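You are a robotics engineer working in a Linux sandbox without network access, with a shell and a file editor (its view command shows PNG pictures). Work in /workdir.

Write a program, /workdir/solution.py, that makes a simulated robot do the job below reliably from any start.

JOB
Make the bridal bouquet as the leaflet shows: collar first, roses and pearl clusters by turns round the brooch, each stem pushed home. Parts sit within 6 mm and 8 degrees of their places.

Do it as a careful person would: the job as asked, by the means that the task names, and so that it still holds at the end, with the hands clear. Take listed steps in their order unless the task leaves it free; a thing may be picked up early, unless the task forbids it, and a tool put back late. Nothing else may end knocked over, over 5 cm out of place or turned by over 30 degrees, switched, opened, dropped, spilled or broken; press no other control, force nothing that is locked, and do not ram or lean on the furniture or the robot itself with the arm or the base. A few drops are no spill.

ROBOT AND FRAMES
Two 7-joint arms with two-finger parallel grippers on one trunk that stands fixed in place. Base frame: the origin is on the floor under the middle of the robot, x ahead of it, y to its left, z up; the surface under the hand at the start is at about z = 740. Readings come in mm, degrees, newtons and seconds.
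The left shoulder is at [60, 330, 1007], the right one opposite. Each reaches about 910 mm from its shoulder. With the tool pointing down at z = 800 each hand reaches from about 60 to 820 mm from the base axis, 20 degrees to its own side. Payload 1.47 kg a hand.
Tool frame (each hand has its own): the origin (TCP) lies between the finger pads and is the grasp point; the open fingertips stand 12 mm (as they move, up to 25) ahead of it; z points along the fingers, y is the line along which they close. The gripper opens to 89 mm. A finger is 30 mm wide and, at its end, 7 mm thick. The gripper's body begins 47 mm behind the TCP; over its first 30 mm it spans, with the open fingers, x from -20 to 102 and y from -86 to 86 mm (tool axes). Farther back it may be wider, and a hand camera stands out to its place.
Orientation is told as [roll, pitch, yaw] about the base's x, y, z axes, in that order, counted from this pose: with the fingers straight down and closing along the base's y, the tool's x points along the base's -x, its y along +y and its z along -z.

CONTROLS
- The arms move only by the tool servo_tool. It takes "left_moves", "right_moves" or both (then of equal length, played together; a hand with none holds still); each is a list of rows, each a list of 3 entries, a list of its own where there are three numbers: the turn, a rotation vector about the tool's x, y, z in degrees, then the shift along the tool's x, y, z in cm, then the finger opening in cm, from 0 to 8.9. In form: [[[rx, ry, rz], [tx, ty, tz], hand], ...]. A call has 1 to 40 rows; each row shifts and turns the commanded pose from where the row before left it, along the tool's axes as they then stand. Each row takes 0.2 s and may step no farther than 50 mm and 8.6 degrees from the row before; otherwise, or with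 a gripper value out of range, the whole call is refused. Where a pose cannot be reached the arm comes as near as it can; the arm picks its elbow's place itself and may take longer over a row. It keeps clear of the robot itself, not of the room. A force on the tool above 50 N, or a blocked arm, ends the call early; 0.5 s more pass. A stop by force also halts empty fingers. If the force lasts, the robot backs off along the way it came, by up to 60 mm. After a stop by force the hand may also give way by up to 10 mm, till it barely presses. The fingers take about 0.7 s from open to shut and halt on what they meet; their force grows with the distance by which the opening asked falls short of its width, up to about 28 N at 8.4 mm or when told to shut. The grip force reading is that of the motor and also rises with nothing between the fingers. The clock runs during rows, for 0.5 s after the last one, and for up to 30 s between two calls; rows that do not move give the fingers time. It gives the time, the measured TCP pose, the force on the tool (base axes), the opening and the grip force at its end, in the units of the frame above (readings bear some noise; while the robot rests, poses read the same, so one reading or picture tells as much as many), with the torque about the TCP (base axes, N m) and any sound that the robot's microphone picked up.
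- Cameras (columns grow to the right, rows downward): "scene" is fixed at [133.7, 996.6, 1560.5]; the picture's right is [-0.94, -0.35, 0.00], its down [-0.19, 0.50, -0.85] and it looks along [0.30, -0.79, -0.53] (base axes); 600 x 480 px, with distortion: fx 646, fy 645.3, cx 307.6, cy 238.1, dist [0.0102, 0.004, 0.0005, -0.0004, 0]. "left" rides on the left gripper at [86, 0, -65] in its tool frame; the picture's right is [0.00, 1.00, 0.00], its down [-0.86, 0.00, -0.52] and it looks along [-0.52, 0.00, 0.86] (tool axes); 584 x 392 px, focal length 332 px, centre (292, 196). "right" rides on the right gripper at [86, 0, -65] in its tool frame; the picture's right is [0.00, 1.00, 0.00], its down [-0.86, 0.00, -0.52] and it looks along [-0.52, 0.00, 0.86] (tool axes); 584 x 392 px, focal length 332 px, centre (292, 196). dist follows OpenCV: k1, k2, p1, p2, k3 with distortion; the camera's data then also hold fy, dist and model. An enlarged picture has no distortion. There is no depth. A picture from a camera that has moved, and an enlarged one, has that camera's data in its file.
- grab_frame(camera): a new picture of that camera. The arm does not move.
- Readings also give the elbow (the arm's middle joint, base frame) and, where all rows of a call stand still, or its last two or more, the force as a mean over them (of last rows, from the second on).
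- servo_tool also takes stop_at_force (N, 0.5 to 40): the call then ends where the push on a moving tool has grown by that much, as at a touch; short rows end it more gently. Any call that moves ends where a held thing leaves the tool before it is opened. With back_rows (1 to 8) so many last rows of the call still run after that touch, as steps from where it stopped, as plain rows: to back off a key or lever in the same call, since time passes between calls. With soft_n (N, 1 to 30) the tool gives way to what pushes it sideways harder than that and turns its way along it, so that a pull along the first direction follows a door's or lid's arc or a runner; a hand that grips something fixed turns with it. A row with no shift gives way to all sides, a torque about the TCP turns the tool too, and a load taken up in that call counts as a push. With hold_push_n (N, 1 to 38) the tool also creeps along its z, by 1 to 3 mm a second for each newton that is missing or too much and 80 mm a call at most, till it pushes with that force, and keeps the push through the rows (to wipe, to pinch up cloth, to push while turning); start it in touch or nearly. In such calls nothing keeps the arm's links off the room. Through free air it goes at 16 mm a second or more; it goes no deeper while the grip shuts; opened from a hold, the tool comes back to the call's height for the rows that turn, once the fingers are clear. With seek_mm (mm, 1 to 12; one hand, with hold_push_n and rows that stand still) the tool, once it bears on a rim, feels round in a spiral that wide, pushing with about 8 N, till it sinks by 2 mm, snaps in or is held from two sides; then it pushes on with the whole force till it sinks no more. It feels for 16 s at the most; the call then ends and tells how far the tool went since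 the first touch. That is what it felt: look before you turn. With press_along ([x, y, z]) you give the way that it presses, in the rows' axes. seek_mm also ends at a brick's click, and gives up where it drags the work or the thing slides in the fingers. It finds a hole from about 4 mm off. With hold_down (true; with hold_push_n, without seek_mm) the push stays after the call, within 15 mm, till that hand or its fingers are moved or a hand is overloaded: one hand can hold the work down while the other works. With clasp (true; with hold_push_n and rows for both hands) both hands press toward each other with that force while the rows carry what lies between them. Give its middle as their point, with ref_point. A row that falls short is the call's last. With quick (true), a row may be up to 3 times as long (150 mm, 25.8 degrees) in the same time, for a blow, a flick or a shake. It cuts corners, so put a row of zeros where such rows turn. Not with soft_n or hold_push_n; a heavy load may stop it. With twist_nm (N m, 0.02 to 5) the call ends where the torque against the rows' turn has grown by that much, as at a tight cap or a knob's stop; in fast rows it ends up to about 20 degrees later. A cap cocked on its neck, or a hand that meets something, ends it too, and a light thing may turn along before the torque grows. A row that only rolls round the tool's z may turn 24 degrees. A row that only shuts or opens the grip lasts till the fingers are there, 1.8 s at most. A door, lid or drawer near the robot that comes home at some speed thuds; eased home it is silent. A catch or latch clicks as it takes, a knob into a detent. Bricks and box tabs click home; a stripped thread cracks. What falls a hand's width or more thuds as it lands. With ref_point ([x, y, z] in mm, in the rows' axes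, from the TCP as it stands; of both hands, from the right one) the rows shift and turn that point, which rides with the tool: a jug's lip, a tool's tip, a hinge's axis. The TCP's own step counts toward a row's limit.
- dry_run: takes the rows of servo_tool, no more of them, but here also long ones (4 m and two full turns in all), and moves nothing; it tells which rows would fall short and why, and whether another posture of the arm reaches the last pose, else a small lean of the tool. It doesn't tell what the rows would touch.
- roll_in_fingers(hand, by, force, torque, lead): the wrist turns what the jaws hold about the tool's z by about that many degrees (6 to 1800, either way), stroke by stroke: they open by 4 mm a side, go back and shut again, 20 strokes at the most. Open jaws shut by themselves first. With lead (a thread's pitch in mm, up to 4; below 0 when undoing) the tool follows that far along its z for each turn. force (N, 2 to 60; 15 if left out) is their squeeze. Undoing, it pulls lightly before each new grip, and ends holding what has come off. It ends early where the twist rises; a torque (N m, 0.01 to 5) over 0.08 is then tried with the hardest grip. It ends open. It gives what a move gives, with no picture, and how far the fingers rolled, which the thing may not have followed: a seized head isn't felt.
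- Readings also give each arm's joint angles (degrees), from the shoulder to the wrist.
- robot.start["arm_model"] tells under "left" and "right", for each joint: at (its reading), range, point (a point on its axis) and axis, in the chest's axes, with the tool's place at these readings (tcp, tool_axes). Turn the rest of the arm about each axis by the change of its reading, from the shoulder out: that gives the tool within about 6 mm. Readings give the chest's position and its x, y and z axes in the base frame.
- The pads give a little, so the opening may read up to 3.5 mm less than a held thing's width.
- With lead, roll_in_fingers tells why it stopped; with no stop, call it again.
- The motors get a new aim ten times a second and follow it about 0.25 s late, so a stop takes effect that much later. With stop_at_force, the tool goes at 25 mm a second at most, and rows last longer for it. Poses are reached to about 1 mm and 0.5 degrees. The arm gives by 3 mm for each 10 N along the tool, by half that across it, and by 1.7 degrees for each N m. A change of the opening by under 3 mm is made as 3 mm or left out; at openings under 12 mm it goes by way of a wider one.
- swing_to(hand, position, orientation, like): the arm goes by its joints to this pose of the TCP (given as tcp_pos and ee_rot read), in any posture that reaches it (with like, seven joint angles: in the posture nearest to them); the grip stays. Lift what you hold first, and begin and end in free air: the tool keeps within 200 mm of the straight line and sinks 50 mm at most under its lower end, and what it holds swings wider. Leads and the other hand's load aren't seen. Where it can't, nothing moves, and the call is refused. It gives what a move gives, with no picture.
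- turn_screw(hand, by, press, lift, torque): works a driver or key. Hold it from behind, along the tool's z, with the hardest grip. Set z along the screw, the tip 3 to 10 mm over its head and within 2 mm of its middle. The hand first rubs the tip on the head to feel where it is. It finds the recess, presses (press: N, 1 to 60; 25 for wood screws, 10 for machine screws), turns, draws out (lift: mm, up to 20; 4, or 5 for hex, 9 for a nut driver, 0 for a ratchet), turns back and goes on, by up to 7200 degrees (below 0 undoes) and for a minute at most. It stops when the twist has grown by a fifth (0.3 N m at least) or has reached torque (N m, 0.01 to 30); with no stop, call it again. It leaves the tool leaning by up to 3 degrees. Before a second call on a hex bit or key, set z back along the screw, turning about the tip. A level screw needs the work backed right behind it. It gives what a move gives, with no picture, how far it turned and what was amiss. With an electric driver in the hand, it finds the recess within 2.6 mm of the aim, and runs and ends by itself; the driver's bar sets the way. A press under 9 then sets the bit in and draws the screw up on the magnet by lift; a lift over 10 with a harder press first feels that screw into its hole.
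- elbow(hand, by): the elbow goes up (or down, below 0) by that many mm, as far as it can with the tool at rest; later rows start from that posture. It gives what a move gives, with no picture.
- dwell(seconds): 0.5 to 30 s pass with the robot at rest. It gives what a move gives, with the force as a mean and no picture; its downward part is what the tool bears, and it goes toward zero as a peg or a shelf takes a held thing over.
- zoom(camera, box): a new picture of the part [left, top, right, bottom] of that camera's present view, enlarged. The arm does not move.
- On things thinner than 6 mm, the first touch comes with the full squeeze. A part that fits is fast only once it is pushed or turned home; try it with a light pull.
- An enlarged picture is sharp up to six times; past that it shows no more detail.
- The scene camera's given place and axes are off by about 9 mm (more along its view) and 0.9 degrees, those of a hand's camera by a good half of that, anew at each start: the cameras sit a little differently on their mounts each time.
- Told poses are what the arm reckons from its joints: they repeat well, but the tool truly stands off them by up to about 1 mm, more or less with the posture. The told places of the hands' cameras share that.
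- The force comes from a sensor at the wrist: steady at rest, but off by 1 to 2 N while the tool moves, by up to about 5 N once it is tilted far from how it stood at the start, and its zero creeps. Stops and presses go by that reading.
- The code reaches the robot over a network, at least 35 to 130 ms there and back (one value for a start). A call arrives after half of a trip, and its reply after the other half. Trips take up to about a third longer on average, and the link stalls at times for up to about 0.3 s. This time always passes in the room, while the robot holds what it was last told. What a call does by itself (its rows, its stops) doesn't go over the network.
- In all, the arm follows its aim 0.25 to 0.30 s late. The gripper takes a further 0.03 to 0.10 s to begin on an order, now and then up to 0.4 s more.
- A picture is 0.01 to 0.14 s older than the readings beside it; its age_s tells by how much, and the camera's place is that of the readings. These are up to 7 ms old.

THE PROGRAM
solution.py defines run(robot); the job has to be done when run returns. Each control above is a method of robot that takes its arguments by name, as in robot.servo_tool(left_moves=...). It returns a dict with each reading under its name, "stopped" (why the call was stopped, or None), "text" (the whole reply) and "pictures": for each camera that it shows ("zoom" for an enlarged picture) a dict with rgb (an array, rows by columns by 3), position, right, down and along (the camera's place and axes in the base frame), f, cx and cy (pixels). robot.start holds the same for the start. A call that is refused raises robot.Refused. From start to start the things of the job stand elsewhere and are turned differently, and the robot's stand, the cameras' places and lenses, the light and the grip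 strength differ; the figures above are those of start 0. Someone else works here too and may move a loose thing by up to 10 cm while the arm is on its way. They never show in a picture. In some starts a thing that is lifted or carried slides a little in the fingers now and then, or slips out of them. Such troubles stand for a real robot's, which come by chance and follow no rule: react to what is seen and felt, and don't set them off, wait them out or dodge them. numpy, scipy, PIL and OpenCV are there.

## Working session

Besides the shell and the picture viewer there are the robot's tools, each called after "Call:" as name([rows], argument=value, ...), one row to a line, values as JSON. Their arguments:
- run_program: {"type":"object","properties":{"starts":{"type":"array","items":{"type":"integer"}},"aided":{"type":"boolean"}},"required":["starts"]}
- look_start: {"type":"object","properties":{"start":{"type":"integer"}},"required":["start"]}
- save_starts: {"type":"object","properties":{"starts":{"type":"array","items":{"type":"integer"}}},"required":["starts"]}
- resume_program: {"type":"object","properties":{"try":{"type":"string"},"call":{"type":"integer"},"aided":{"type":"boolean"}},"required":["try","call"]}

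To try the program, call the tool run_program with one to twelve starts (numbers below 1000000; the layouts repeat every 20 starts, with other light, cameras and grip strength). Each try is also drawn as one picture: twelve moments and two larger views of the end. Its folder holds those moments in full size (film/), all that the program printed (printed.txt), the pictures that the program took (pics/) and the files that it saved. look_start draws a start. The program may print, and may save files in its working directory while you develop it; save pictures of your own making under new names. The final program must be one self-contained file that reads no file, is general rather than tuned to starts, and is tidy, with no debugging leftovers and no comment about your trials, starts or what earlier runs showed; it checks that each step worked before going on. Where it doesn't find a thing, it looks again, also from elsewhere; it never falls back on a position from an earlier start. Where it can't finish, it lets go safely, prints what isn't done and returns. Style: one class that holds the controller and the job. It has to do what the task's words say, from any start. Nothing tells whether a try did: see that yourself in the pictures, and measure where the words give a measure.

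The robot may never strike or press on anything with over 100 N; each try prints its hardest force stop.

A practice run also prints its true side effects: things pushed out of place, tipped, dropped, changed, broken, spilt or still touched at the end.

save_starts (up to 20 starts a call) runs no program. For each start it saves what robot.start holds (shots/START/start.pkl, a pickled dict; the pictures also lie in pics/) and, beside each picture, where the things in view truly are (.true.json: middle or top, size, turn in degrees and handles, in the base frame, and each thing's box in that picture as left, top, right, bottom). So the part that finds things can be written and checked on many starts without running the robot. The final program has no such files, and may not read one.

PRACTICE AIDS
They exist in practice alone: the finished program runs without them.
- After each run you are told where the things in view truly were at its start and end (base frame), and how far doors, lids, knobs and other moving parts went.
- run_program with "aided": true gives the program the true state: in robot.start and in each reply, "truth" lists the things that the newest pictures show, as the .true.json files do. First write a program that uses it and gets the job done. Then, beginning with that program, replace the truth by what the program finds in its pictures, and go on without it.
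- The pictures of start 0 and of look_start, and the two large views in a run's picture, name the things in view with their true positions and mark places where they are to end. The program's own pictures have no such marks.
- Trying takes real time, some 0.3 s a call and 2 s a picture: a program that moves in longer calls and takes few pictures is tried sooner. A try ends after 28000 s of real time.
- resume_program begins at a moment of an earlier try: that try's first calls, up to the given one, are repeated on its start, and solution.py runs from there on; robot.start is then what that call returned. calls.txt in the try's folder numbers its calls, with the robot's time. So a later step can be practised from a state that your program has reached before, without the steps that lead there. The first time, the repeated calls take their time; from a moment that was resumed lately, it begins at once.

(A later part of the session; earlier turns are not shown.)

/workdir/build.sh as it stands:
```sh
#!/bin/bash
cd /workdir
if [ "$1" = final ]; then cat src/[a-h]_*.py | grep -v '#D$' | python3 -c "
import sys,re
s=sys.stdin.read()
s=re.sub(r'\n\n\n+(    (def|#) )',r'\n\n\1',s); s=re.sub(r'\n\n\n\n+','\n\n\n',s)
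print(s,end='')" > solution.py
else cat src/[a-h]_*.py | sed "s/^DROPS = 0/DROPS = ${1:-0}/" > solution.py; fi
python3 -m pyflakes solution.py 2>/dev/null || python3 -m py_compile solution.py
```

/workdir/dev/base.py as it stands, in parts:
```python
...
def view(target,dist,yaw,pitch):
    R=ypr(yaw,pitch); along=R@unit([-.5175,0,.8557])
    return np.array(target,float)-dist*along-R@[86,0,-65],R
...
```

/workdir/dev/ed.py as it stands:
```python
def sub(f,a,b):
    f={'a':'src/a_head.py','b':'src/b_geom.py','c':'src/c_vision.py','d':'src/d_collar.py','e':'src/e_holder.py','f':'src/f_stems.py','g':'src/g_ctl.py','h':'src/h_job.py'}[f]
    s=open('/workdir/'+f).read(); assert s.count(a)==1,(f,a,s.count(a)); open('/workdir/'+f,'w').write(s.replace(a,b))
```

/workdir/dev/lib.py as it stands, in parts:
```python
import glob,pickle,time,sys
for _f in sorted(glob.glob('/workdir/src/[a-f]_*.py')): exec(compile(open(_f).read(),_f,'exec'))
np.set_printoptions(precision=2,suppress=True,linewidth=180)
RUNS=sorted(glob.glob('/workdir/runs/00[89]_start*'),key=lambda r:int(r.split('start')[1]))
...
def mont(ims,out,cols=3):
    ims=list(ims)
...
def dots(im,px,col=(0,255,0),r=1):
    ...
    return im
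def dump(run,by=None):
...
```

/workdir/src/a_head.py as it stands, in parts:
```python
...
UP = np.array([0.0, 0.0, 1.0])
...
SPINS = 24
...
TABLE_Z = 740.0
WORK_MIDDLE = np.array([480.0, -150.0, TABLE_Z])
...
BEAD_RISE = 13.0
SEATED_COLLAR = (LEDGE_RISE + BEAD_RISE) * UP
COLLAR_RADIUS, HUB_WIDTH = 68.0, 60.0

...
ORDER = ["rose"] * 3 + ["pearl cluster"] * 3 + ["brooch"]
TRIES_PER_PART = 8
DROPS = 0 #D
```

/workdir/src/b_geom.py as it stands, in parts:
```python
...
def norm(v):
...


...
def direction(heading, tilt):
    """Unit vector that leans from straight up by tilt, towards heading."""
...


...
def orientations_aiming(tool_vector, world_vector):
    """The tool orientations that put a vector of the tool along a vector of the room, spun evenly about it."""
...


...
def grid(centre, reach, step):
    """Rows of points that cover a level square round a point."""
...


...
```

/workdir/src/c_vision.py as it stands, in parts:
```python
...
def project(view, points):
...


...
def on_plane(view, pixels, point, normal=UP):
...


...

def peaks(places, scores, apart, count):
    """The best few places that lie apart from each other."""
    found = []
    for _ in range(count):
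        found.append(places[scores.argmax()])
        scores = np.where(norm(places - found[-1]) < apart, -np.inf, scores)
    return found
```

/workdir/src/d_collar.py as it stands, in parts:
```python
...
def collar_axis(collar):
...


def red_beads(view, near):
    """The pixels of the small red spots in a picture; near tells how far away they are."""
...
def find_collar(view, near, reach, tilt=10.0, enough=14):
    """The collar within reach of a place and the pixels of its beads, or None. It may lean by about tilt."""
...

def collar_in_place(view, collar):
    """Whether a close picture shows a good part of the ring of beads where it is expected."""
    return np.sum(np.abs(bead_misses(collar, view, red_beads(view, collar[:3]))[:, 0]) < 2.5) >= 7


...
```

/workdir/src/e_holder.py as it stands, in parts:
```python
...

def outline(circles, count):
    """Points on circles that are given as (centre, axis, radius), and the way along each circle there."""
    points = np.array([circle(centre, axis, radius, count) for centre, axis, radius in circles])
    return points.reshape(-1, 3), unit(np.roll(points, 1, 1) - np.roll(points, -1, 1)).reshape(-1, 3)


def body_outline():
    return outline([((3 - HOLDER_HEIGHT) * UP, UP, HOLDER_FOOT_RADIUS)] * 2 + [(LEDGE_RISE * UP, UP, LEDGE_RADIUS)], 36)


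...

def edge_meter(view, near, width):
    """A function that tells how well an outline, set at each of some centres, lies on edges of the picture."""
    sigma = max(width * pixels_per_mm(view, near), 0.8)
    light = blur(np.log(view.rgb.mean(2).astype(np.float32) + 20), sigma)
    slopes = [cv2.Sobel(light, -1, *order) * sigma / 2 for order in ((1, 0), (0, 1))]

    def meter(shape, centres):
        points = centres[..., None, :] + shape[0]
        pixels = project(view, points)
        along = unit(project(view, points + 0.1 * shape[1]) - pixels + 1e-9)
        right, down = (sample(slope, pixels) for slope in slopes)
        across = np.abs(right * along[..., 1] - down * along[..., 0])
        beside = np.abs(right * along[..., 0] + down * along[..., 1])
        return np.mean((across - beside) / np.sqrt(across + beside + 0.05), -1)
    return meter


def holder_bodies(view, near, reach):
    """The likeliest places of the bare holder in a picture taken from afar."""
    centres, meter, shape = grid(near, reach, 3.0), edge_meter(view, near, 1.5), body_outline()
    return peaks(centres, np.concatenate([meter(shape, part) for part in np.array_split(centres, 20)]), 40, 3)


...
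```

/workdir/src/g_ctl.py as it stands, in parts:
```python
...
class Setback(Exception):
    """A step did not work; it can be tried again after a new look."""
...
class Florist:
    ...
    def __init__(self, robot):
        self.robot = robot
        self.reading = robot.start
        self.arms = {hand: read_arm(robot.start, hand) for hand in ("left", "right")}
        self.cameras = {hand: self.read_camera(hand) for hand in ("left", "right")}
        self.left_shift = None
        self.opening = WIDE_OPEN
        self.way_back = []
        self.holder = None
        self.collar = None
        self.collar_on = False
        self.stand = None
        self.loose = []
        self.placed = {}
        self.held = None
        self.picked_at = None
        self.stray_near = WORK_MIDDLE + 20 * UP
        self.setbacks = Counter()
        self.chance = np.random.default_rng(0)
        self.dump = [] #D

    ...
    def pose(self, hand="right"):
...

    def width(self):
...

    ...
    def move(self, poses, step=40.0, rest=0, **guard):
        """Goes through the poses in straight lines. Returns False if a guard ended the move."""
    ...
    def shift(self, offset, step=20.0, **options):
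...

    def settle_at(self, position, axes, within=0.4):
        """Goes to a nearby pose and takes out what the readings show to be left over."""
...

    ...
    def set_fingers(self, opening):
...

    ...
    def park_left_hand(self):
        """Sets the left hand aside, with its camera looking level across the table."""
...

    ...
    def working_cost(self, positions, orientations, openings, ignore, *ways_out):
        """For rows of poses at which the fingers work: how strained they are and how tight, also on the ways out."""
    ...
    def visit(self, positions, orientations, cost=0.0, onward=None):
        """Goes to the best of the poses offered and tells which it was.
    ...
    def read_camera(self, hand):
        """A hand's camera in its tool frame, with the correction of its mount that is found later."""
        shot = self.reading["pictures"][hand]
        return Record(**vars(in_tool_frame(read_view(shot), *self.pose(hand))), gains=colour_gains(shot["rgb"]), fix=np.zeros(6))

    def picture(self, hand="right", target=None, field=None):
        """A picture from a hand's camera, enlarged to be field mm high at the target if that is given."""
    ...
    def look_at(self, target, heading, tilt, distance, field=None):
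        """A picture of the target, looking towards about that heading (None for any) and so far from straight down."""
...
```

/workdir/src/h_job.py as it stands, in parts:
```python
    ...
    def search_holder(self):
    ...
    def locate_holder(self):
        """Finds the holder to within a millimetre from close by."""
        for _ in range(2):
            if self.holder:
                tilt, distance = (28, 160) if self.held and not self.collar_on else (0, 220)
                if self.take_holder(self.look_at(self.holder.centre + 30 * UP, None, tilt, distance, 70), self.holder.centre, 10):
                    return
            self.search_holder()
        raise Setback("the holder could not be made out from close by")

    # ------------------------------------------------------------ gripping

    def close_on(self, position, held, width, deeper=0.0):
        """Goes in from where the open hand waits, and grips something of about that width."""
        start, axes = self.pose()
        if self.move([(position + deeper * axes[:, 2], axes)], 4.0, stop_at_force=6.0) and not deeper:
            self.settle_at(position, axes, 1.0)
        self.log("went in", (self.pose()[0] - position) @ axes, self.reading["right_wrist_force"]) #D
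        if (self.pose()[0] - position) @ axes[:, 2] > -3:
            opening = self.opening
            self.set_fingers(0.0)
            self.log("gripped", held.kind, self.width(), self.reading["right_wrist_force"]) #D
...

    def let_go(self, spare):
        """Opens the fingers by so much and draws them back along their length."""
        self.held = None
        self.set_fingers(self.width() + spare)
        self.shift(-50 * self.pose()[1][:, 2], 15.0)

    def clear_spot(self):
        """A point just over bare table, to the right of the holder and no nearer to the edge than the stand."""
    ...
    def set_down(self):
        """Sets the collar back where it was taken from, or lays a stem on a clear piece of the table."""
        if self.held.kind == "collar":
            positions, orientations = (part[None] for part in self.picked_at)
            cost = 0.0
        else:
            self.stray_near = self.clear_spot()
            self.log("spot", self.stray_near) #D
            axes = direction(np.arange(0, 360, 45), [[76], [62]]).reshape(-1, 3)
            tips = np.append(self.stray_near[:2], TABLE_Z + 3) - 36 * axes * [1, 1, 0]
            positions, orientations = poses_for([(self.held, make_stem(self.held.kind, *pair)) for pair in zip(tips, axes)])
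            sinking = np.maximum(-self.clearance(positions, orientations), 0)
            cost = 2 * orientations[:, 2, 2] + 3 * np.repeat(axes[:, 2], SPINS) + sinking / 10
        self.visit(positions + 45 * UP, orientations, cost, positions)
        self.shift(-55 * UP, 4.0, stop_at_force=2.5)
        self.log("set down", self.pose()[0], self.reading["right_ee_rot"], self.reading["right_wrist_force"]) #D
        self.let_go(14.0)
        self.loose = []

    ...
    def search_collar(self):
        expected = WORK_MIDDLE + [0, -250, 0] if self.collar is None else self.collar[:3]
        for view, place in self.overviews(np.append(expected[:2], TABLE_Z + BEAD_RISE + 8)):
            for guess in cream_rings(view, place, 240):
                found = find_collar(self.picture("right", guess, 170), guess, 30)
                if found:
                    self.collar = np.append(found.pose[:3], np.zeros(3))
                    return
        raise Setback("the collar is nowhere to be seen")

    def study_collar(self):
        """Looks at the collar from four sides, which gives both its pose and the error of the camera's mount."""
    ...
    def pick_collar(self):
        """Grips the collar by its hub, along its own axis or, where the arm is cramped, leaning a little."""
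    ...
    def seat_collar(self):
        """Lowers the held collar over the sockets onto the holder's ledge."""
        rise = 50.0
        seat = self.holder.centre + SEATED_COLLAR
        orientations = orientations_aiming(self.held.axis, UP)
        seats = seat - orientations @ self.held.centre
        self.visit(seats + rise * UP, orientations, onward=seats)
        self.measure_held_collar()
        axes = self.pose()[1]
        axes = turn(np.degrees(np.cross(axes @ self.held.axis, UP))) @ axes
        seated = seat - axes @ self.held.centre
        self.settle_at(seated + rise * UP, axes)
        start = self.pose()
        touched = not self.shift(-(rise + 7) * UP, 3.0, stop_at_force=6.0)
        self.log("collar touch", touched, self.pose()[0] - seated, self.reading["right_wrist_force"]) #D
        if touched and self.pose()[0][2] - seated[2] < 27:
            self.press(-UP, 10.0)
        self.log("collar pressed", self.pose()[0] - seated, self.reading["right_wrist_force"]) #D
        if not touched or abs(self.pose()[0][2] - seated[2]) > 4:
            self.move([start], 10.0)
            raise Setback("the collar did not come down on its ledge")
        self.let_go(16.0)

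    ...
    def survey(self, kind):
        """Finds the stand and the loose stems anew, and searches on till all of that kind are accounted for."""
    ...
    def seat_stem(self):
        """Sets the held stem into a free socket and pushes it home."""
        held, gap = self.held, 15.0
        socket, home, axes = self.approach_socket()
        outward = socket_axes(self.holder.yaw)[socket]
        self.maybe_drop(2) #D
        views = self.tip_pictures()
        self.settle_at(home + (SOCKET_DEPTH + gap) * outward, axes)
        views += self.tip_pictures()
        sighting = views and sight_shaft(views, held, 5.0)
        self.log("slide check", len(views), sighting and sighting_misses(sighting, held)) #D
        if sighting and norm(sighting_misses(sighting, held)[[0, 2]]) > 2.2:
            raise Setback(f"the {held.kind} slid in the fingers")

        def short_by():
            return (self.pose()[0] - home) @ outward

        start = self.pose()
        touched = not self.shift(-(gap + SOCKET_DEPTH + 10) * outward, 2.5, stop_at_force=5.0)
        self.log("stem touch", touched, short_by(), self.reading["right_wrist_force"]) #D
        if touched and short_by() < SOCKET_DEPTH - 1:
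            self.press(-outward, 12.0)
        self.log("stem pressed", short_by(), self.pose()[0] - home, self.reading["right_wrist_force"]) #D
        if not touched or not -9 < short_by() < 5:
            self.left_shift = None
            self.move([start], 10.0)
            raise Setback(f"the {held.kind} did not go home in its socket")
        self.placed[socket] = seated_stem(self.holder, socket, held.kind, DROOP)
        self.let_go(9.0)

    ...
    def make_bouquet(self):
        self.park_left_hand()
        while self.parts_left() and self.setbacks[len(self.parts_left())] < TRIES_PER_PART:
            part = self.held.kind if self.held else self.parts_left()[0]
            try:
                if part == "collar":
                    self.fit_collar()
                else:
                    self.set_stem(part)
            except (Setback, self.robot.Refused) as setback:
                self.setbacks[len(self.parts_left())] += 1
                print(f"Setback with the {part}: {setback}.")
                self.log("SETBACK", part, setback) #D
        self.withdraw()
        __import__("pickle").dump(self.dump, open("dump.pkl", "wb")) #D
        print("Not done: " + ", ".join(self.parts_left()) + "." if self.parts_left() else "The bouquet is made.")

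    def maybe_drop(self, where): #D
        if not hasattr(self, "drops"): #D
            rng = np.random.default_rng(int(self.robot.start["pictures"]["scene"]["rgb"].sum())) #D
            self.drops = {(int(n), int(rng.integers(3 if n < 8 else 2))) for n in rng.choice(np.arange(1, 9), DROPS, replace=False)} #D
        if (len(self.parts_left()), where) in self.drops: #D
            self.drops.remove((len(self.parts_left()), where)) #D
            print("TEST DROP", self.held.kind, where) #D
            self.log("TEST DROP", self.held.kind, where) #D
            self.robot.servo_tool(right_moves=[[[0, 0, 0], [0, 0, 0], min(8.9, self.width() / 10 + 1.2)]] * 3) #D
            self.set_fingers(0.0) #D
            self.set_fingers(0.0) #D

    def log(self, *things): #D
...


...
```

View /workdir/pics/t34.png

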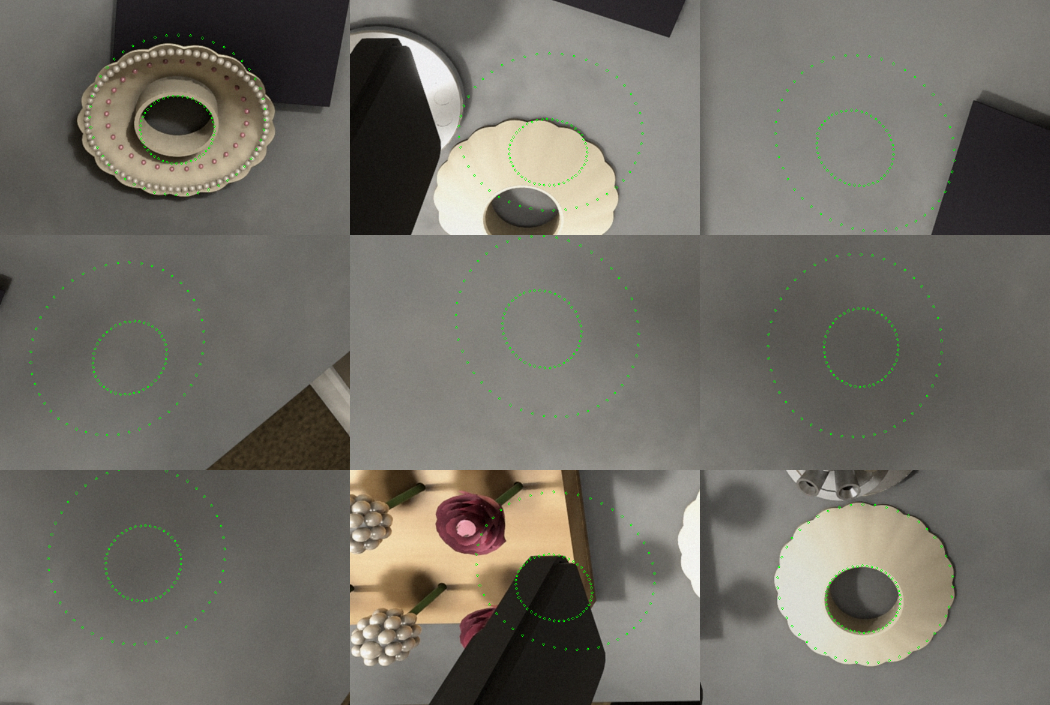

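```bash
cd /workdir && python3 - <<'E'
exec(open('/workdir/dev/ed.py').read())
e=open('src/e_holder.py').read()
i=e.index('def outline('); j=e.index('def body_outline'); outl=e[i:j]; e=e[:i]+e[j:]
i=e.index('def edge_meter('); j=e.index('def holder_bodies'); met=e[i:j]; e=e[:i]+e[j:]
open('src/e_holder.py','w').write(e)
sub('c','def peaks(',outl+met+'def peaks(')
sub('a','COLLAR_RADIUS, HUB_WIDTH = 68.0, 60.0','COLLAR_RADIUS, COLLAR_HEIGHT = 68.0, 22.0\nHUB_WIDTH, HOLE_RADIUS = 60.0, 27.0')
sub('d','def collar_in_place(','''def overturned_collar(view, near):
    """The pose of a collar that lies upside down, with no beads to be seen, near a place; or None."""
    shape = outline([(BEAD_RISE * UP, UP, HOLE_RADIUS), (-6 * UP, UP, COLLAR_RADIUS - 1.5)], 48)
    centres = np.vstack([grid(np.append(near[:2], TABLE_Z + COLLAR_HEIGHT - BEAD_RISE + raised), 30, 1.5)
                         for raised in (0, 10, 20)])
    scores = edge_meter(view, near, 1.2)(shape, centres)
    centre = centres[scores.argmax()]
    beads = norm(on_plane(view, red_beads(view, near), centre) - centre) < COLLAR_RADIUS
    return np.append(centre, [180, 0, 0]) if scores.max() > 0.25 and beads.sum() < 5 else None


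def collar_in_place(''')
sub('h','''                found = find_collar(self.picture("right", guess, 170), guess, 30)
                if found:
                    self.collar = np.append(found.pose[:3], np.zeros(3))
                    return
        raise Setback("the collar is nowhere to be seen")
''','''                close = self.picture("right", guess, 170)
                found = find_collar(close, guess, 30)
                self.collar = np.append(found.pose[:3], np.zeros(3)) if found else overturned_collar(close, guess)
                if self.collar is not None:
                    return
        raise Setback("the collar is nowhere to be seen")

    def pick_overturned_collar(self):
        """Lifts the collar, which lies upside down, by spreading the fingers in its hole."""
        collar = overturned_collar(self.look_at(self.collar[:3], None, 0, 230, 170), self.collar[:3])
        if collar is None:
            raise Setback("the collar is no longer where it was")
        self.set_fingers(12.0)
        grips = np.tile(collar[:3] + 19 * UP, (SPINS, 1))
        orientations = orientations_aiming(UP, -UP)
        cost = self.working_cost(grips, orientations, (35,), self.collar, np.tile(55 * UP, (SPINS, 1)))
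        best = self.visit(grips + 55 * UP, orientations, cost, grips)
        self.settle_at(grips[best] + 55 * UP, orientations[best])
        self.shift(-55 * UP, 4.0, stop_at_force=5.0)
        self.log("in hole", self.pose()[0] - grips[best], self.reading["right_wrist_force"]) #D
        self.set_fingers(45.0)
        self.log("spread", self.width(), self.reading["right_gripper_force"], self.reading["right_wrist_force"]) #D
        if not 18 < self.width() < 38:
            self.let_go(12.0)
            raise Setback("the fingers did not get into the collar's hole")
        self.held = Record(kind="collar", centre=19 * UP, axis=UP, width=self.width())
        self.collar, self.picked_at = None, self.pose()
        self.shift(50 * UP, 12.0)

    def tip_collar_over(self):
        """Stands the overturned collar on its rim and draws the fingers out, so that it sinks onto its back."""
        headings = direction(np.arange(0, 360, 15), 88)
        orientations = np.vstack([orientations_aiming(UP, heading) for heading in headings])
        away = -110 * orientations[:, :, 2] * [1, 1, 0]
        positions = np.append(self.stray_near[:2], TABLE_Z + COLLAR_RADIUS) - 0.4 * away
        cost = self.working_cost(positions - 5 * UP, orientations, (30,), None, away)
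        self.log("tip options", np.isfinite(cost).sum(), cost.min()) #D
        best = self.visit(positions + 40 * UP, orientations, cost + norm(positions + 3 * away - WORK_MIDDLE) / 300, positions)
        self.settle_at(positions[best] + 20 * UP, orientations[best])
        self.shift(-26 * UP, 2.0, stop_at_force=2.5)
        self.log("on rim", self.pose()[0], self.reading["right_ee_rot"], self.reading["right_joint angles"], self.reading["right_wrist_force"]) #D
        self.held = None
        self.set_fingers(12.0)
        self.shift(away[best], 8.0)
        self.shift(120 * UP)
''')
sub('h','''            self.search_holder()
            self.search_collar()
            self.study_collar()
            self.pick_collar()
''','''            self.search_holder()
            self.search_collar()
            if self.setbacks:
                self.survey(ORDER[0])
            if collar_axis(self.collar)[2] > 0:
                self.study_collar()
                self.pick_collar()
            else:
                self.stray_near = self.clear_spot()
                self.pick_overturned_collar()
        if self.held.axis[2] > 0:
            self.tip_collar_over()
            raise Setback("it had to be turned over first")
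''')
sub('h','''    def let_go(self, spare):
        """Opens the fingers by so much and draws them back along their length."""
        self.held = None
        self.set_fingers(self.width() + spare)
''','''    def let_go(self, opening):
        """Sets the fingers to that opening and draws them back along their length."""
        self.held = None
        self.set_fingers(opening)
''')
sub('h','self.let_go(14.0)','self.let_go(12.0 if self.opening else self.width() + 14)')
sub('h','self.let_go(16.0)','self.let_go(self.width() + 16)')
sub('h','self.let_go(9.0)','self.let_go(self.width() + 9)')
sub('h','''        self.park_left_hand()
''','''        if self.reading["time_s"] > 1: self.resumed() #D
        else: #D
            pass #D
        self.park_left_hand()
''')
sub('h','''    def maybe_drop(self, where): #D
''','''    def resumed(self): #D
        self.setbacks[8] += 1 #D
        self.opening = self.width() #D

    def maybe_drop(self, where): #D
''')
sub('g','''        shot = self.reading["pictures"][hand]
''','''        if hand not in self.reading["pictures"]: self.reading = {**self.reading, "pictures": self.robot.grab_frame(camera=hand)["pictures"]} #D
        shot = self.reading["pictures"][hand]
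''')
sub('g','''        self.arms = {hand''','''        if "arm_model" not in robot.start: robot.start.update({k: v for k, v in __import__("pickle").loads(ARM).items()}) #D
        self.arms = {hand''') if 0 else None
E
./build.sh
```

```text
(no output)
```

Call:
resume_program(try="019_start1", call=37, aided=true)

```text
start 1: the program ran to its end; ended at 479 s after 296 calls; force stops 0; side effects: none; picture: runs/023_start1/film.png
truly, at the start (base frame, mm): bouquet holder middle [514.0, -160.0, 799.0], turned -37.0 degrees; pearl collar middle [524.0, -471.0, 758.0], turned 26.0 degrees; satin rose middle [444.0, 129.0, 788.0], turned -90.0 degrees; pearl cluster middle [369.0, 65.0, 791.0], turned -90.0 degrees; satin rose middle [444.0, -1.0, 788.0], turned -90.0 degrees; pearl cluster middle [444.0, 66.0, 791.0], turned -90.0 degrees; satin rose middle [370.0, -1.0, 788.0], turned -90.0 degrees; pearl cluster middle [369.0, 130.0, 791.0], turned -90.0 degrees; diamond brooch middle [522.0, 64.0, 797.0], turned -90.0 degrees; stem stand middle [445.0, 65.0, 753.0], turned -90.0 degrees; collar stand middle [512.0, -373.0, 745.0], turned -65.0 degrees; bouquet leaflet middle [799.0, 56.0, 873.0], turned -103.0 degrees
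truly, at the end (base frame, mm): bouquet holder middle [518.0, -159.0, 799.0], turned -40.0 degrees; pearl collar middle [396.0, -147.0, 751.0], turned 100.0 degrees; satin rose middle [444.0, 129.0, 788.0], turned -90.0 degrees; pearl cluster middle [369.0, 65.0, 791.0], turned -90.0 degrees; satin rose middle [444.0, -1.0, 788.0], turned -90.0 degrees; pearl cluster middle [444.0, 66.0, 791.0], turned -90.0 degrees; satin rose middle [370.0, -1.0, 788.0], turned -90.0 degrees; pearl cluster middle [369.0, 130.0, 791.0], turned -90.0 degrees; diamond brooch middle [522.0, 64.0, 797.0], turned -90.0 degrees; collar stand middle [512.0, -373.0, 745.0], turned -65.0 degrees; stem stand middle [445.0, 65.0, 753.0], turned -90.0 degrees
Setback with the collar: the fingers did not get into the collar's hole.
Setback with the collar: the fingers did not get into the collar's hole.
Setback with the collar: the fingers did not get into the collar's hole.
Setback with the collar: the fingers did not get into the collar's hole.
Setback with the collar: the fingers did not get into the collar's hole.
Setback with the collar: the fingers did not get into the collar's hole.
Setback with the collar: the fingers did not get into the collar's hole.
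Not done: collar, rose, rose, rose, pearl cluster, pearl cluster, pearl cluster, brooch.
```

```bash
cd /workdir && grep -v "  stem" runs/023_start1/log.txt | head -14 | cut -c1-200; cat > dev/t35.py <<'E'
exec(open('/workdir/dev/lib.py').read())
ims=[]
for x in dump('023_start1','pick_overturned_collar')[:4]:
    v=x.view; near=on_plane(v,np.array([292.,196]),np.array([0,0,749.])); c=overturned_collar(v,near); print(x.time,c)
    ims.append(dots(v.rgb.copy(),project(v,c[:3]+outline([(13*UP,UP,27.0),(-6*UP,UP,66.5)],48)[0]),r=2))
mont(ims,'t35.png',2)
E
python3 dev/t35.py
```

```text
56 holder [513.95, -161.24, 823.3] -36.84 0.59 [0.95, 0.76, 0.0]
105 in hole [1.1, 0.0, 0.3] [0.2, -0.1, 0.4]
106 spread 46.1 0.0 [0.2, -0.1, -0.1]
109 SETBACK collar the fingers did not get into the collar's hole
114 holder [512.65, -160.24, 823.3] -36.76 0.56 [-1.3, 1.0, 0.0]
165 in hole [0.2, -0.2, 0.4] [-0.3, -0.1, -0.2]
166 spread 45.6 0.1 [-0.1, 0.0, -0.3]
169 SETBACK collar the fingers did not get into the collar's hole
173 holder [513.53, -160.44, 823.3] -36.73 0.54 [0.88, -0.21, 0.0]
221 in hole [-0.7, 0.6, -0.1] [0.1, 0.1, 0.0]
222 spread 46.1 0.1 [0.0, 0.2, -0.3]
225 SETBACK collar the fingers did not get into the collar's hole
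230 holder [513.47, -160.26, 823.3] -36.66 0.51 [-0.05, 0.18, 0.0]
277 in hole [0.0, 0.6, 0.4] [-0.1, 0.0, 0.0]
93.1 [ 382.86 -164.4   759.    180.      0.      0.  ]
153.7 [ 389.99 -158.43  759.    180.      0.      0.  ]
210.7 [ 393.   -156.77  759.    180.      0.      0.  ]
266.4 [ 392.76 -155.51  759.    180.      0.      0.  ]
```

View /workdir/pics/t35.png

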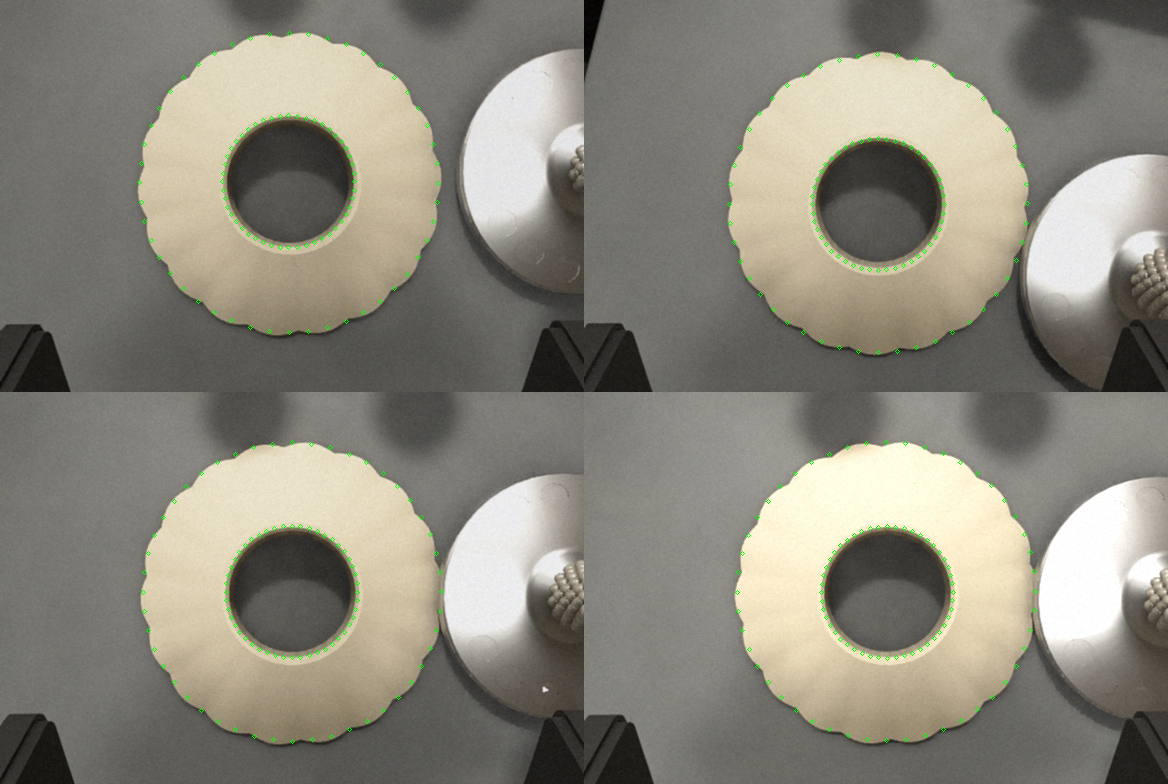

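```bash
cd /workdir && awk '$2>90 && $2<110' runs/023_start1/calls.txt | tail -12; cat > solution.py <<'E'
def run(robot):
    def go(dz,n,o,**k):
        r=robot.servo_tool(right_moves=[[[0,0,0],[0,0,dz/10/n],o/10]]*n,**k)
        print(r["right_tcp_pos"],r["right_gripper_width"],r["right_gripper_force"],r["right_wrist_force"],r["stopped"])
        return r
    robot.grab_frame(camera="right")
    go(16,8,12,stop_at_force=4)
    go(-2,1,12)
    robot.grab_frame(camera="right")
    for o in (22,28,34,40):
        go(0,2,o); robot.grab_frame(camera="right")
    go(-60,6,40)
    robot.grab_frame(camera="right"); robot.grab_frame(camera="left")
E
```

```text
70 93.1 s zoom
71 94.7 s servo_tool
72 95.9 s elbow
73 96.0 s dry_run
74 98.2 s servo_tool
75 99.2 s servo_tool
76 100.3 s servo_tool
77 101.3 s servo_tool
78 104.7 s servo_tool
79 106.4 s servo_tool
80 107.8 s servo_tool
81 109.2 s servo_tool
```

Call:
resume_program(try="023_start1", call=78, aided=true)

```text
start 1: the program ran to its end; ended at 116 s after 15 calls; force stops 0; side effects: bq collar is still touched; picture: runs/024_start1/film.png
truly, at the start (base frame, mm): bouquet holder middle [514.0, -160.0, 799.0], turned -37.0 degrees; pearl collar middle [524.0, -471.0, 758.0], turned 26.0 degrees; satin rose middle [444.0, 129.0, 788.0], turned -90.0 degrees; pearl cluster middle [369.0, 65.0, 791.0], turned -90.0 degrees; satin rose middle [444.0, -1.0, 788.0], turned -90.0 degrees; pearl cluster middle [444.0, 66.0, 791.0], turned -90.0 degrees; satin rose middle [370.0, -1.0, 788.0], turned -90.0 degrees; pearl cluster middle [369.0, 130.0, 791.0], turned -90.0 degrees; diamond brooch middle [522.0, 64.0, 797.0], turned -90.0 degrees; stem stand middle [445.0, 65.0, 753.0],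 turned -90.0 degrees; collar stand middle [512.0, -373.0, 745.0], turned -65.0 degrees; bouquet leaflet middle [799.0, 56.0, 873.0], turned -103.0 degrees
truly, at the end (base frame, mm): bouquet holder middle [514.0, -160.0, 799.0], turned -37.0 degrees; pearl collar middle [383.0, -164.0, 812.0], turned 103.0 degrees; satin rose middle [444.0, 129.0, 788.0], turned -90.0 degrees; pearl cluster middle [369.0, 65.0, 791.0], turned -90.0 degrees; satin rose middle [444.0, -1.0, 788.0], turned -90.0 degrees; pearl cluster middle [444.0, 66.0, 791.0], turned -90.0 degrees; satin rose middle [370.0, -1.0, 788.0], turned -90.0 degrees; pearl cluster middle [369.0, 130.0, 791.0], turned -90.0 degrees; diamond brooch middle [522.0, 64.0, 797.0], turned -90.0 degrees; stem stand middle [445.0, 65.0, 753.0], turned -90.0 degrees; collar stand middle [512.0, -373.0, 745.0], turned -65.0 degrees
[383.4, -164.8, 764.5] 11.5 0.0 [-0.3, -0.3, 0.5] stopped in row 8 (right hand): the force on the tool changed by as much as was asked; the commanded pose now lies on the row's line, as far along as the tool got
[383.3, -164.9, 766.8] 11.5 0.0 [0.1, 0.0, 0.0] None
[383.4, -164.9, 766.8] 21.6 0.2 [0.0, -0.1, -0.1] None
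[383.4, -164.9, 766.8] 26.4 0.0 [0.1, 0.0, 0.0] None
[383.3, -164.9, 766.6] 32.8 0.1 [0.1, -0.2, -0.4] None
[383.3, -164.9, 766.5] 40.0 0.0 [0.1, 0.0, -0.4] None
[382.7, -164.1, 826.4] 40.0 0.1 [0.2, -0.1, -0.7] None
```

```bash
cd /workdir && cat > dev/last.py <<'E'
import cv2,glob,numpy as np,sys
r=sorted(glob.glob('/workdir/runs/*'))[-1]; n=int(sys.argv[1]); sc=float(sys.argv[2]) if len(sys.argv)>2 else .6
fs=sorted(glob.glob(r+'/pics/*.png'))[-n:]
ims=[cv2.resize(cv2.imread(f),(int(584*sc),int(392*sc))) for f in fs]
while len(ims)%3: ims.append(ims[0]*0)
cv2.imwrite('/workdir/pics/t.png',np.vstack([np.hstack(ims[i:i+3]) for i in range(0,len(ims),3)]))
E
python3 dev/last.py 8
```

```text
(no output)
```

View /workdir/pics/t.png

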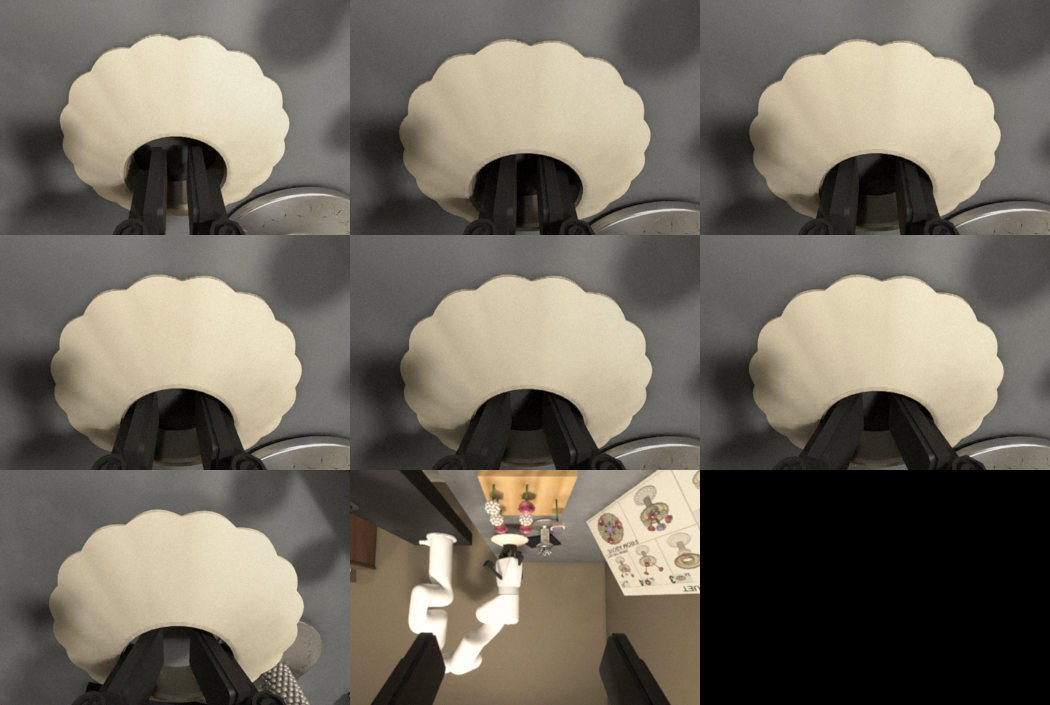

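```bash
cd /workdir && python3 - <<'E'
exec(open('/workdir/dev/ed.py').read())
sub('d','''    centres = np.vstack([grid(np.append(near[:2], TABLE_Z + COLLAR_HEIGHT - BEAD_RISE + raised), 30, 1.5)
                         for raised in (0, 10, 20)])
''','''    centres = np.vstack([grid(near + raised * UP, 30, 1.5) for raised in (-10, 0, 10)])
''')
sub('a','COLLAR_RADIUS, COLLAR_HEIGHT = 68.0, 22.0\nHUB_WIDTH, HOLE_RADIUS = 60.0, 27.0','COLLAR_RADIUS, HUB_WIDTH, HOLE_RADIUS = 68.0, 60.0, 27.0')
sub('h','''        self.shift(-55 * UP, 4.0, stop_at_force=5.0)
        self.log("in hole", self.pose()[0] - grips[best], self.reading["right_wrist_force"]) #D
        self.set_fingers(45.0)
        self.log("spread", self.width(), self.reading["right_gripper_force"], self.reading["right_wrist_force"]) #D
        if not 18 < self.width() < 38:
            self.let_go(12.0)
            raise Setback("the fingers did not get into the collar's hole")
        self.held = Record(kind="collar", centre=19 * UP, axis=UP, width=self.width())
        self.collar, self.picked_at = None, self.pose()
        self.shift(50 * UP, 12.0)
''','''        self.shift(-80 * UP, 4.0, stop_at_force=4.0)
        self.log("in hole", self.pose()[0] - grips[best], self.reading["right_wrist_force"]) #D
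        self.shift(1.5 * UP)
        self.set_fingers(38.0)
        self.collar, self.picked_at = None, self.pose()
        self.shift(50 * UP, 12.0)
        lifted = overturned_collar(self.picture(), self.pose()[0] - 17 * UP)
        self.log("lifted", lifted is not None and lifted[:3] - self.pose()[0]) #D
        if lifted is None:
            self.shift(-45 * UP, 4.0, stop_at_force=4.0)
            self.let_go(12.0)
            raise Setback("the collar did not come up with the fingers")
        self.held = Record(kind="collar", centre=17 * UP, axis=UP, width=self.width())
''')
sub('h','''        self.held = None
        self.set_fingers(12.0)
        self.shift(away[best], 8.0)
''','''        self.held = None
        self.picture(); self.picture("left") #D
        self.set_fingers(12.0)
        self.picture(); self.picture("left") #D
        self.shift(away[best], 8.0)
        self.picture(); self.picture("left") #D
''')
E
./build.sh
```

```text
(no output)
```

Call:
resume_program(try="019_start1", call=37, aided=true)

```text
start 1: the program ran to its end; ended at 568 s after 531 calls; force stops 0; side effects: bq collar is still touched; picture: runs/025_start1/film.png
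truly, at the start (base frame, mm): bouquet holder middle [514.0, -160.0, 799.0], turned -37.0 degrees; pearl collar middle [524.0, -471.0, 758.0], turned 26.0 degrees; satin rose middle [444.0, 129.0, 788.0], turned -90.0 degrees; pearl cluster middle [369.0, 65.0, 791.0], turned -90.0 degrees; satin rose middle [444.0, -1.0, 788.0], turned -90.0 degrees; pearl cluster middle [444.0, 66.0, 791.0], turned -90.0 degrees; satin rose middle [370.0, -1.0, 788.0], turned -90.0 degrees; pearl cluster middle [369.0, 130.0, 791.0], turned -90.0 degrees; diamond brooch middle [522.0, 64.0, 797.0], turned -90.0 degrees; stem stand middle [445.0, 65.0, 753.0], turned -90.0 degrees; collar stand middle [512.0, -373.0, 745.0], turned -65.0 degrees; bouquet leaflet middle [799.0, 56.0, 873.0], turned -103.0 degrees
truly, at the end (base frame, mm): bouquet holder middle [514.0, -160.0, 799.0], turned -37.0 degrees; pearl collar middle [437.0, -137.0, 1063.0], turned 97.0 degrees; satin rose middle [444.0, 129.0, 788.0], turned -90.0 degrees; pearl cluster middle [369.0, 65.0, 791.0], turned -90.0 degrees; satin rose middle [444.0, -1.0, 788.0], turned -90.0 degrees; pearl cluster middle [444.0, 66.0, 791.0], turned -90.0 degrees; satin rose middle [370.0, -1.0, 788.0], turned -90.0 degrees; pearl cluster middle [369.0, 130.0, 791.0], turned -90.0 degrees; diamond brooch middle [522.0, 64.0, 797.0], turned -90.0 degrees; stem stand middle [445.0, 65.0, 753.0], turned -90.0 degrees; collar stand middle [512.0, -373.0, 745.0], turned -65.0 degrees
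Setback with the collar: it had to be turned over first.
Setback with the collar: the collar is nowhere to be seen.
Setback with the collar: the collar is nowhere to be seen.
Setback with the collar: the collar is nowhere to be seen.
Setback with the collar: the collar is nowhere to be seen.
Setback with the collar: the holder is nowhere to be seen.
Setback with the collar: the collar is nowhere to be seen.
Not done: collar, rose, rose, rose, pearl cluster, pearl cluster, pearl cluster, brooch.
```

```bash
cd /workdir && grep -v "  stem" runs/025_start1/log.txt | head -24 | cut -c1-200; cat > dev/t35.py <<'E'
exec(open('/workdir/dev/lib.py').read())
ims=[cv2.resize(x.view.rgb,None,fx=.6,fy=.6) for x in dump(sys.argv[1],'tip_collar_over')[:6]]
mont(ims[::2]+ims[1::2],'t35.png',3)
E
python3 dev/t35.py 025_start1
```

```text
56 holder [513.63, -161.57, 823.3] 23.14 0.58 [0.63, 0.43, 0.0]
106 in hole [-0.4, 0.2, -15.4] [0.2, 0.0, 0.0]
110 lifted [-4.5, 3.0, -7.0]
110 tip options 8 1.54
125 on rim [655.6, -495.4, 806.0] [-92.7, 43.0, 133.3] [-17.9, 60.0, -26.3, 96.2, 113.4, 105.2, -100.8] [-1.6, -0.2, 1.2]
132 SETBACK collar it had to be turned over first
146 holder [431.17, 5.81, 823.3] 27.96 0.09 [-82.46, 167.38, 0.0]
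146 holder [402.87, -22.54, 823.3] 25.54 0.08 [-110.76, 139.03, 0.0]
146 holder [487.31, 13.08, 823.3] -8.92 0.03 [-26.32, 174.64, 0.0]
152 holder [517.66, -157.74, 823.3] 5.63 0.07 [4.03, 3.83, 0.0]
152 holder [313.86, -404.42, 823.3] -1.84 0.05 [-199.77, -242.85, 0.0]
152 holder [643.2, -272.88, 823.3] 44.39 0.02 [129.57, -111.31, 0.0]
160 holder [701.89, -124.57, 823.3] 36.28 0.01 [188.25, 37.0, 0.0]
160 holder [374.31, -90.38, 823.3] 32.72 0.03 [-139.32, 71.19, 0.0]
160 holder [448.65, 118.57, 823.3] 46.77 0.05 [-64.98, 280.14, 0.0]
169 holder [748.67, -23.56, 823.3] 23.1 0.08 [235.04, 138.01, 0.0]
169 holder [828.24, -305.78, 823.3] 10.74 0.03 [314.61, -144.21, 0.0]
169 holder [476.75, 47.11, 823.3] 51.7 0.07 [-36.88, 208.67, 0.0]
176 holder [195.66, -155.84, 823.3] 46.99 0.04 [-317.97, 5.73, 0.0]
176 holder [371.1, 16.17, 823.3] 25.3 0.09 [-142.53, 177.73, 0.0]
176 holder [200.62, -49.58, 823.3] 2.02 0.02 [-313.02, 111.98, 0.0]
184 holder [486.73, -548.98, 823.3] -3.08 0.02 [-26.91, -387.42, 0.0]
184 holder [507.84, -156.4, 823.3] 23.4 0.43 [-5.79, 5.16, 0.0]
224 SETBACK collar the collar is nowhere to be seen
```

View /workdir/pics/t35.png

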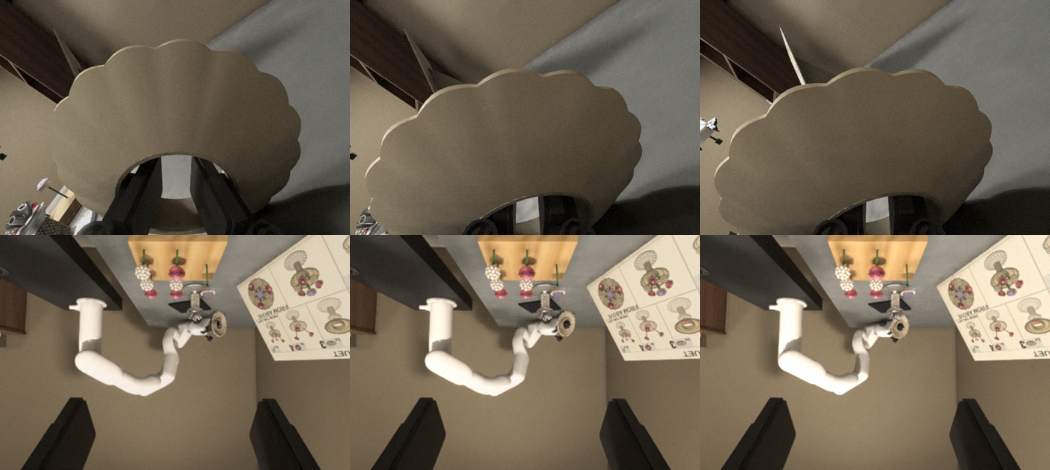

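```bash
cd /workdir && python3 - <<'E'
exec(open('/workdir/dev/ed.py').read())
sub('h','''        self.held = None
        self.picture(); self.picture("left") #D
        self.set_fingers(12.0)
        self.picture(); self.picture("left") #D
        self.shift(away[best], 8.0)
        self.picture(); self.picture("left") #D
        self.shift(120 * UP)
''','''        self.set_fingers(30.0)
        self.picture(); self.picture("left") #D
        # The fingers have to be out of the hole before the collar leans on them.
        self.held, self.opening = None, 12.0
        position, axes = self.pose()
        self.move([(position + share * away[best], axes) for share in (0.03, 0.43, 0.83, 1)], 49.0)
        self.picture(); self.picture("left") #D
        self.shift(80 * UP)
        self.picture(); self.picture("left") #D
        self.collar = np.append(self.stray_near, np.zeros(3))
        self.visit(np.tile(self.stray_near + 70 * UP, (SPINS, 1)), orientations_aiming(UP, -UP))
''')
sub('h','''        self.setbacks[8] += 1 #D
''','''        self.setbacks[8] += 1 #D
''')
sub('h','''            raise Setback("it had to be turned over first")
''','''            self.tips = getattr(self, "tips", 0) + 1 #D
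            if STOP: self.look_at(self.stray_near, None, 10, 400); self.setbacks[8] = 99 #D
            raise Setback("it had to be turned over first")
''')
sub('a','DROPS = 0 #D','DROPS = 0 #D\nSTOP = 1 #D')
E
./build.sh
```

```text
(no output)
```

Call:
resume_program(try="019_start1", call=37, aided=true)

```text
start 1: the program ran to its end; ended at 145 s after 69 calls; force stops 0; side effects: none; picture: runs/026_start1/film.png
truly, at the start (base frame, mm): bouquet holder middle [514.0, -160.0, 799.0], turned -37.0 degrees; pearl collar middle [524.0, -471.0, 758.0], turned 26.0 degrees; satin rose middle [444.0, 129.0, 788.0], turned -90.0 degrees; pearl cluster middle [369.0, 65.0, 791.0], turned -90.0 degrees; satin rose middle [444.0, -1.0, 788.0], turned -90.0 degrees; pearl cluster middle [444.0, 66.0, 791.0], turned -90.0 degrees; satin rose middle [370.0, -1.0, 788.0], turned -90.0 degrees; pearl cluster middle [369.0, 130.0, 791.0], turned -90.0 degrees; diamond brooch middle [522.0, 64.0, 797.0], turned -90.0 degrees; stem stand middle [445.0, 65.0, 753.0], turned -90.0 degrees; collar stand middle [512.0, -373.0, 745.0], turned -65.0 degrees; bouquet leaflet middle [799.0, 56.0, 873.0], turned -103.0 degrees
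truly, at the end (base frame, mm): bouquet holder middle [514.0, -160.0, 799.0], turned -37.0 degrees; pearl collar middle [654.0, -447.0, 756.0], turned -30.0 degrees; satin rose middle [444.0, 129.0, 788.0], turned -90.0 degrees; pearl cluster middle [369.0, 65.0, 791.0], turned -90.0 degrees; satin rose middle [444.0, -1.0, 788.0], turned -90.0 degrees; pearl cluster middle [444.0, 66.0, 791.0], turned -90.0 degrees; satin rose middle [370.0, -1.0, 788.0], turned -90.0 degrees; pearl cluster middle [369.0, 130.0, 791.0], turned -90.0 degrees; diamond brooch middle [522.0, 64.0, 797.0], turned -90.0 degrees; collar stand middle [512.0, -373.0, 745.0], turned -65.0 degrees; stem stand middle [445.0, 65.0, 753.0], turned -90.0 degrees; bouquet leaflet middle [799.0, 56.0, 873.0], turned -103.0 degrees
Setback with the collar: it had to be turned over first.
Not done: collar, rose, rose, rose, pearl cluster, pearl cluster, pearl cluster, brooch.
```

```bash
cd /workdir && grep -v "  stem" runs/026_start1/log.txt | head -24 | cut -c1-200; python3 dev/t35.py 026_start1
```

```text
56 holder [513.87, -161.54, 823.3] -36.83 0.57 [0.87, 0.46, 0.0]
105 in hole [1.1, 0.2, -15.3] [0.3, 0.0, 0.6]
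109 lifted [-6.0, 4.5, -7.0]
109 tip options 8 1.62
124 on rim [669.4, -495.7, 806.2] [-92.8, 42.9, 133.1] [-12.7, 63.7, -32.5, 93.8, 120.0, 108.3, -97.4] [-1.7, 0.1, 0.9]
142 SETBACK collar it had to be turned over first
```

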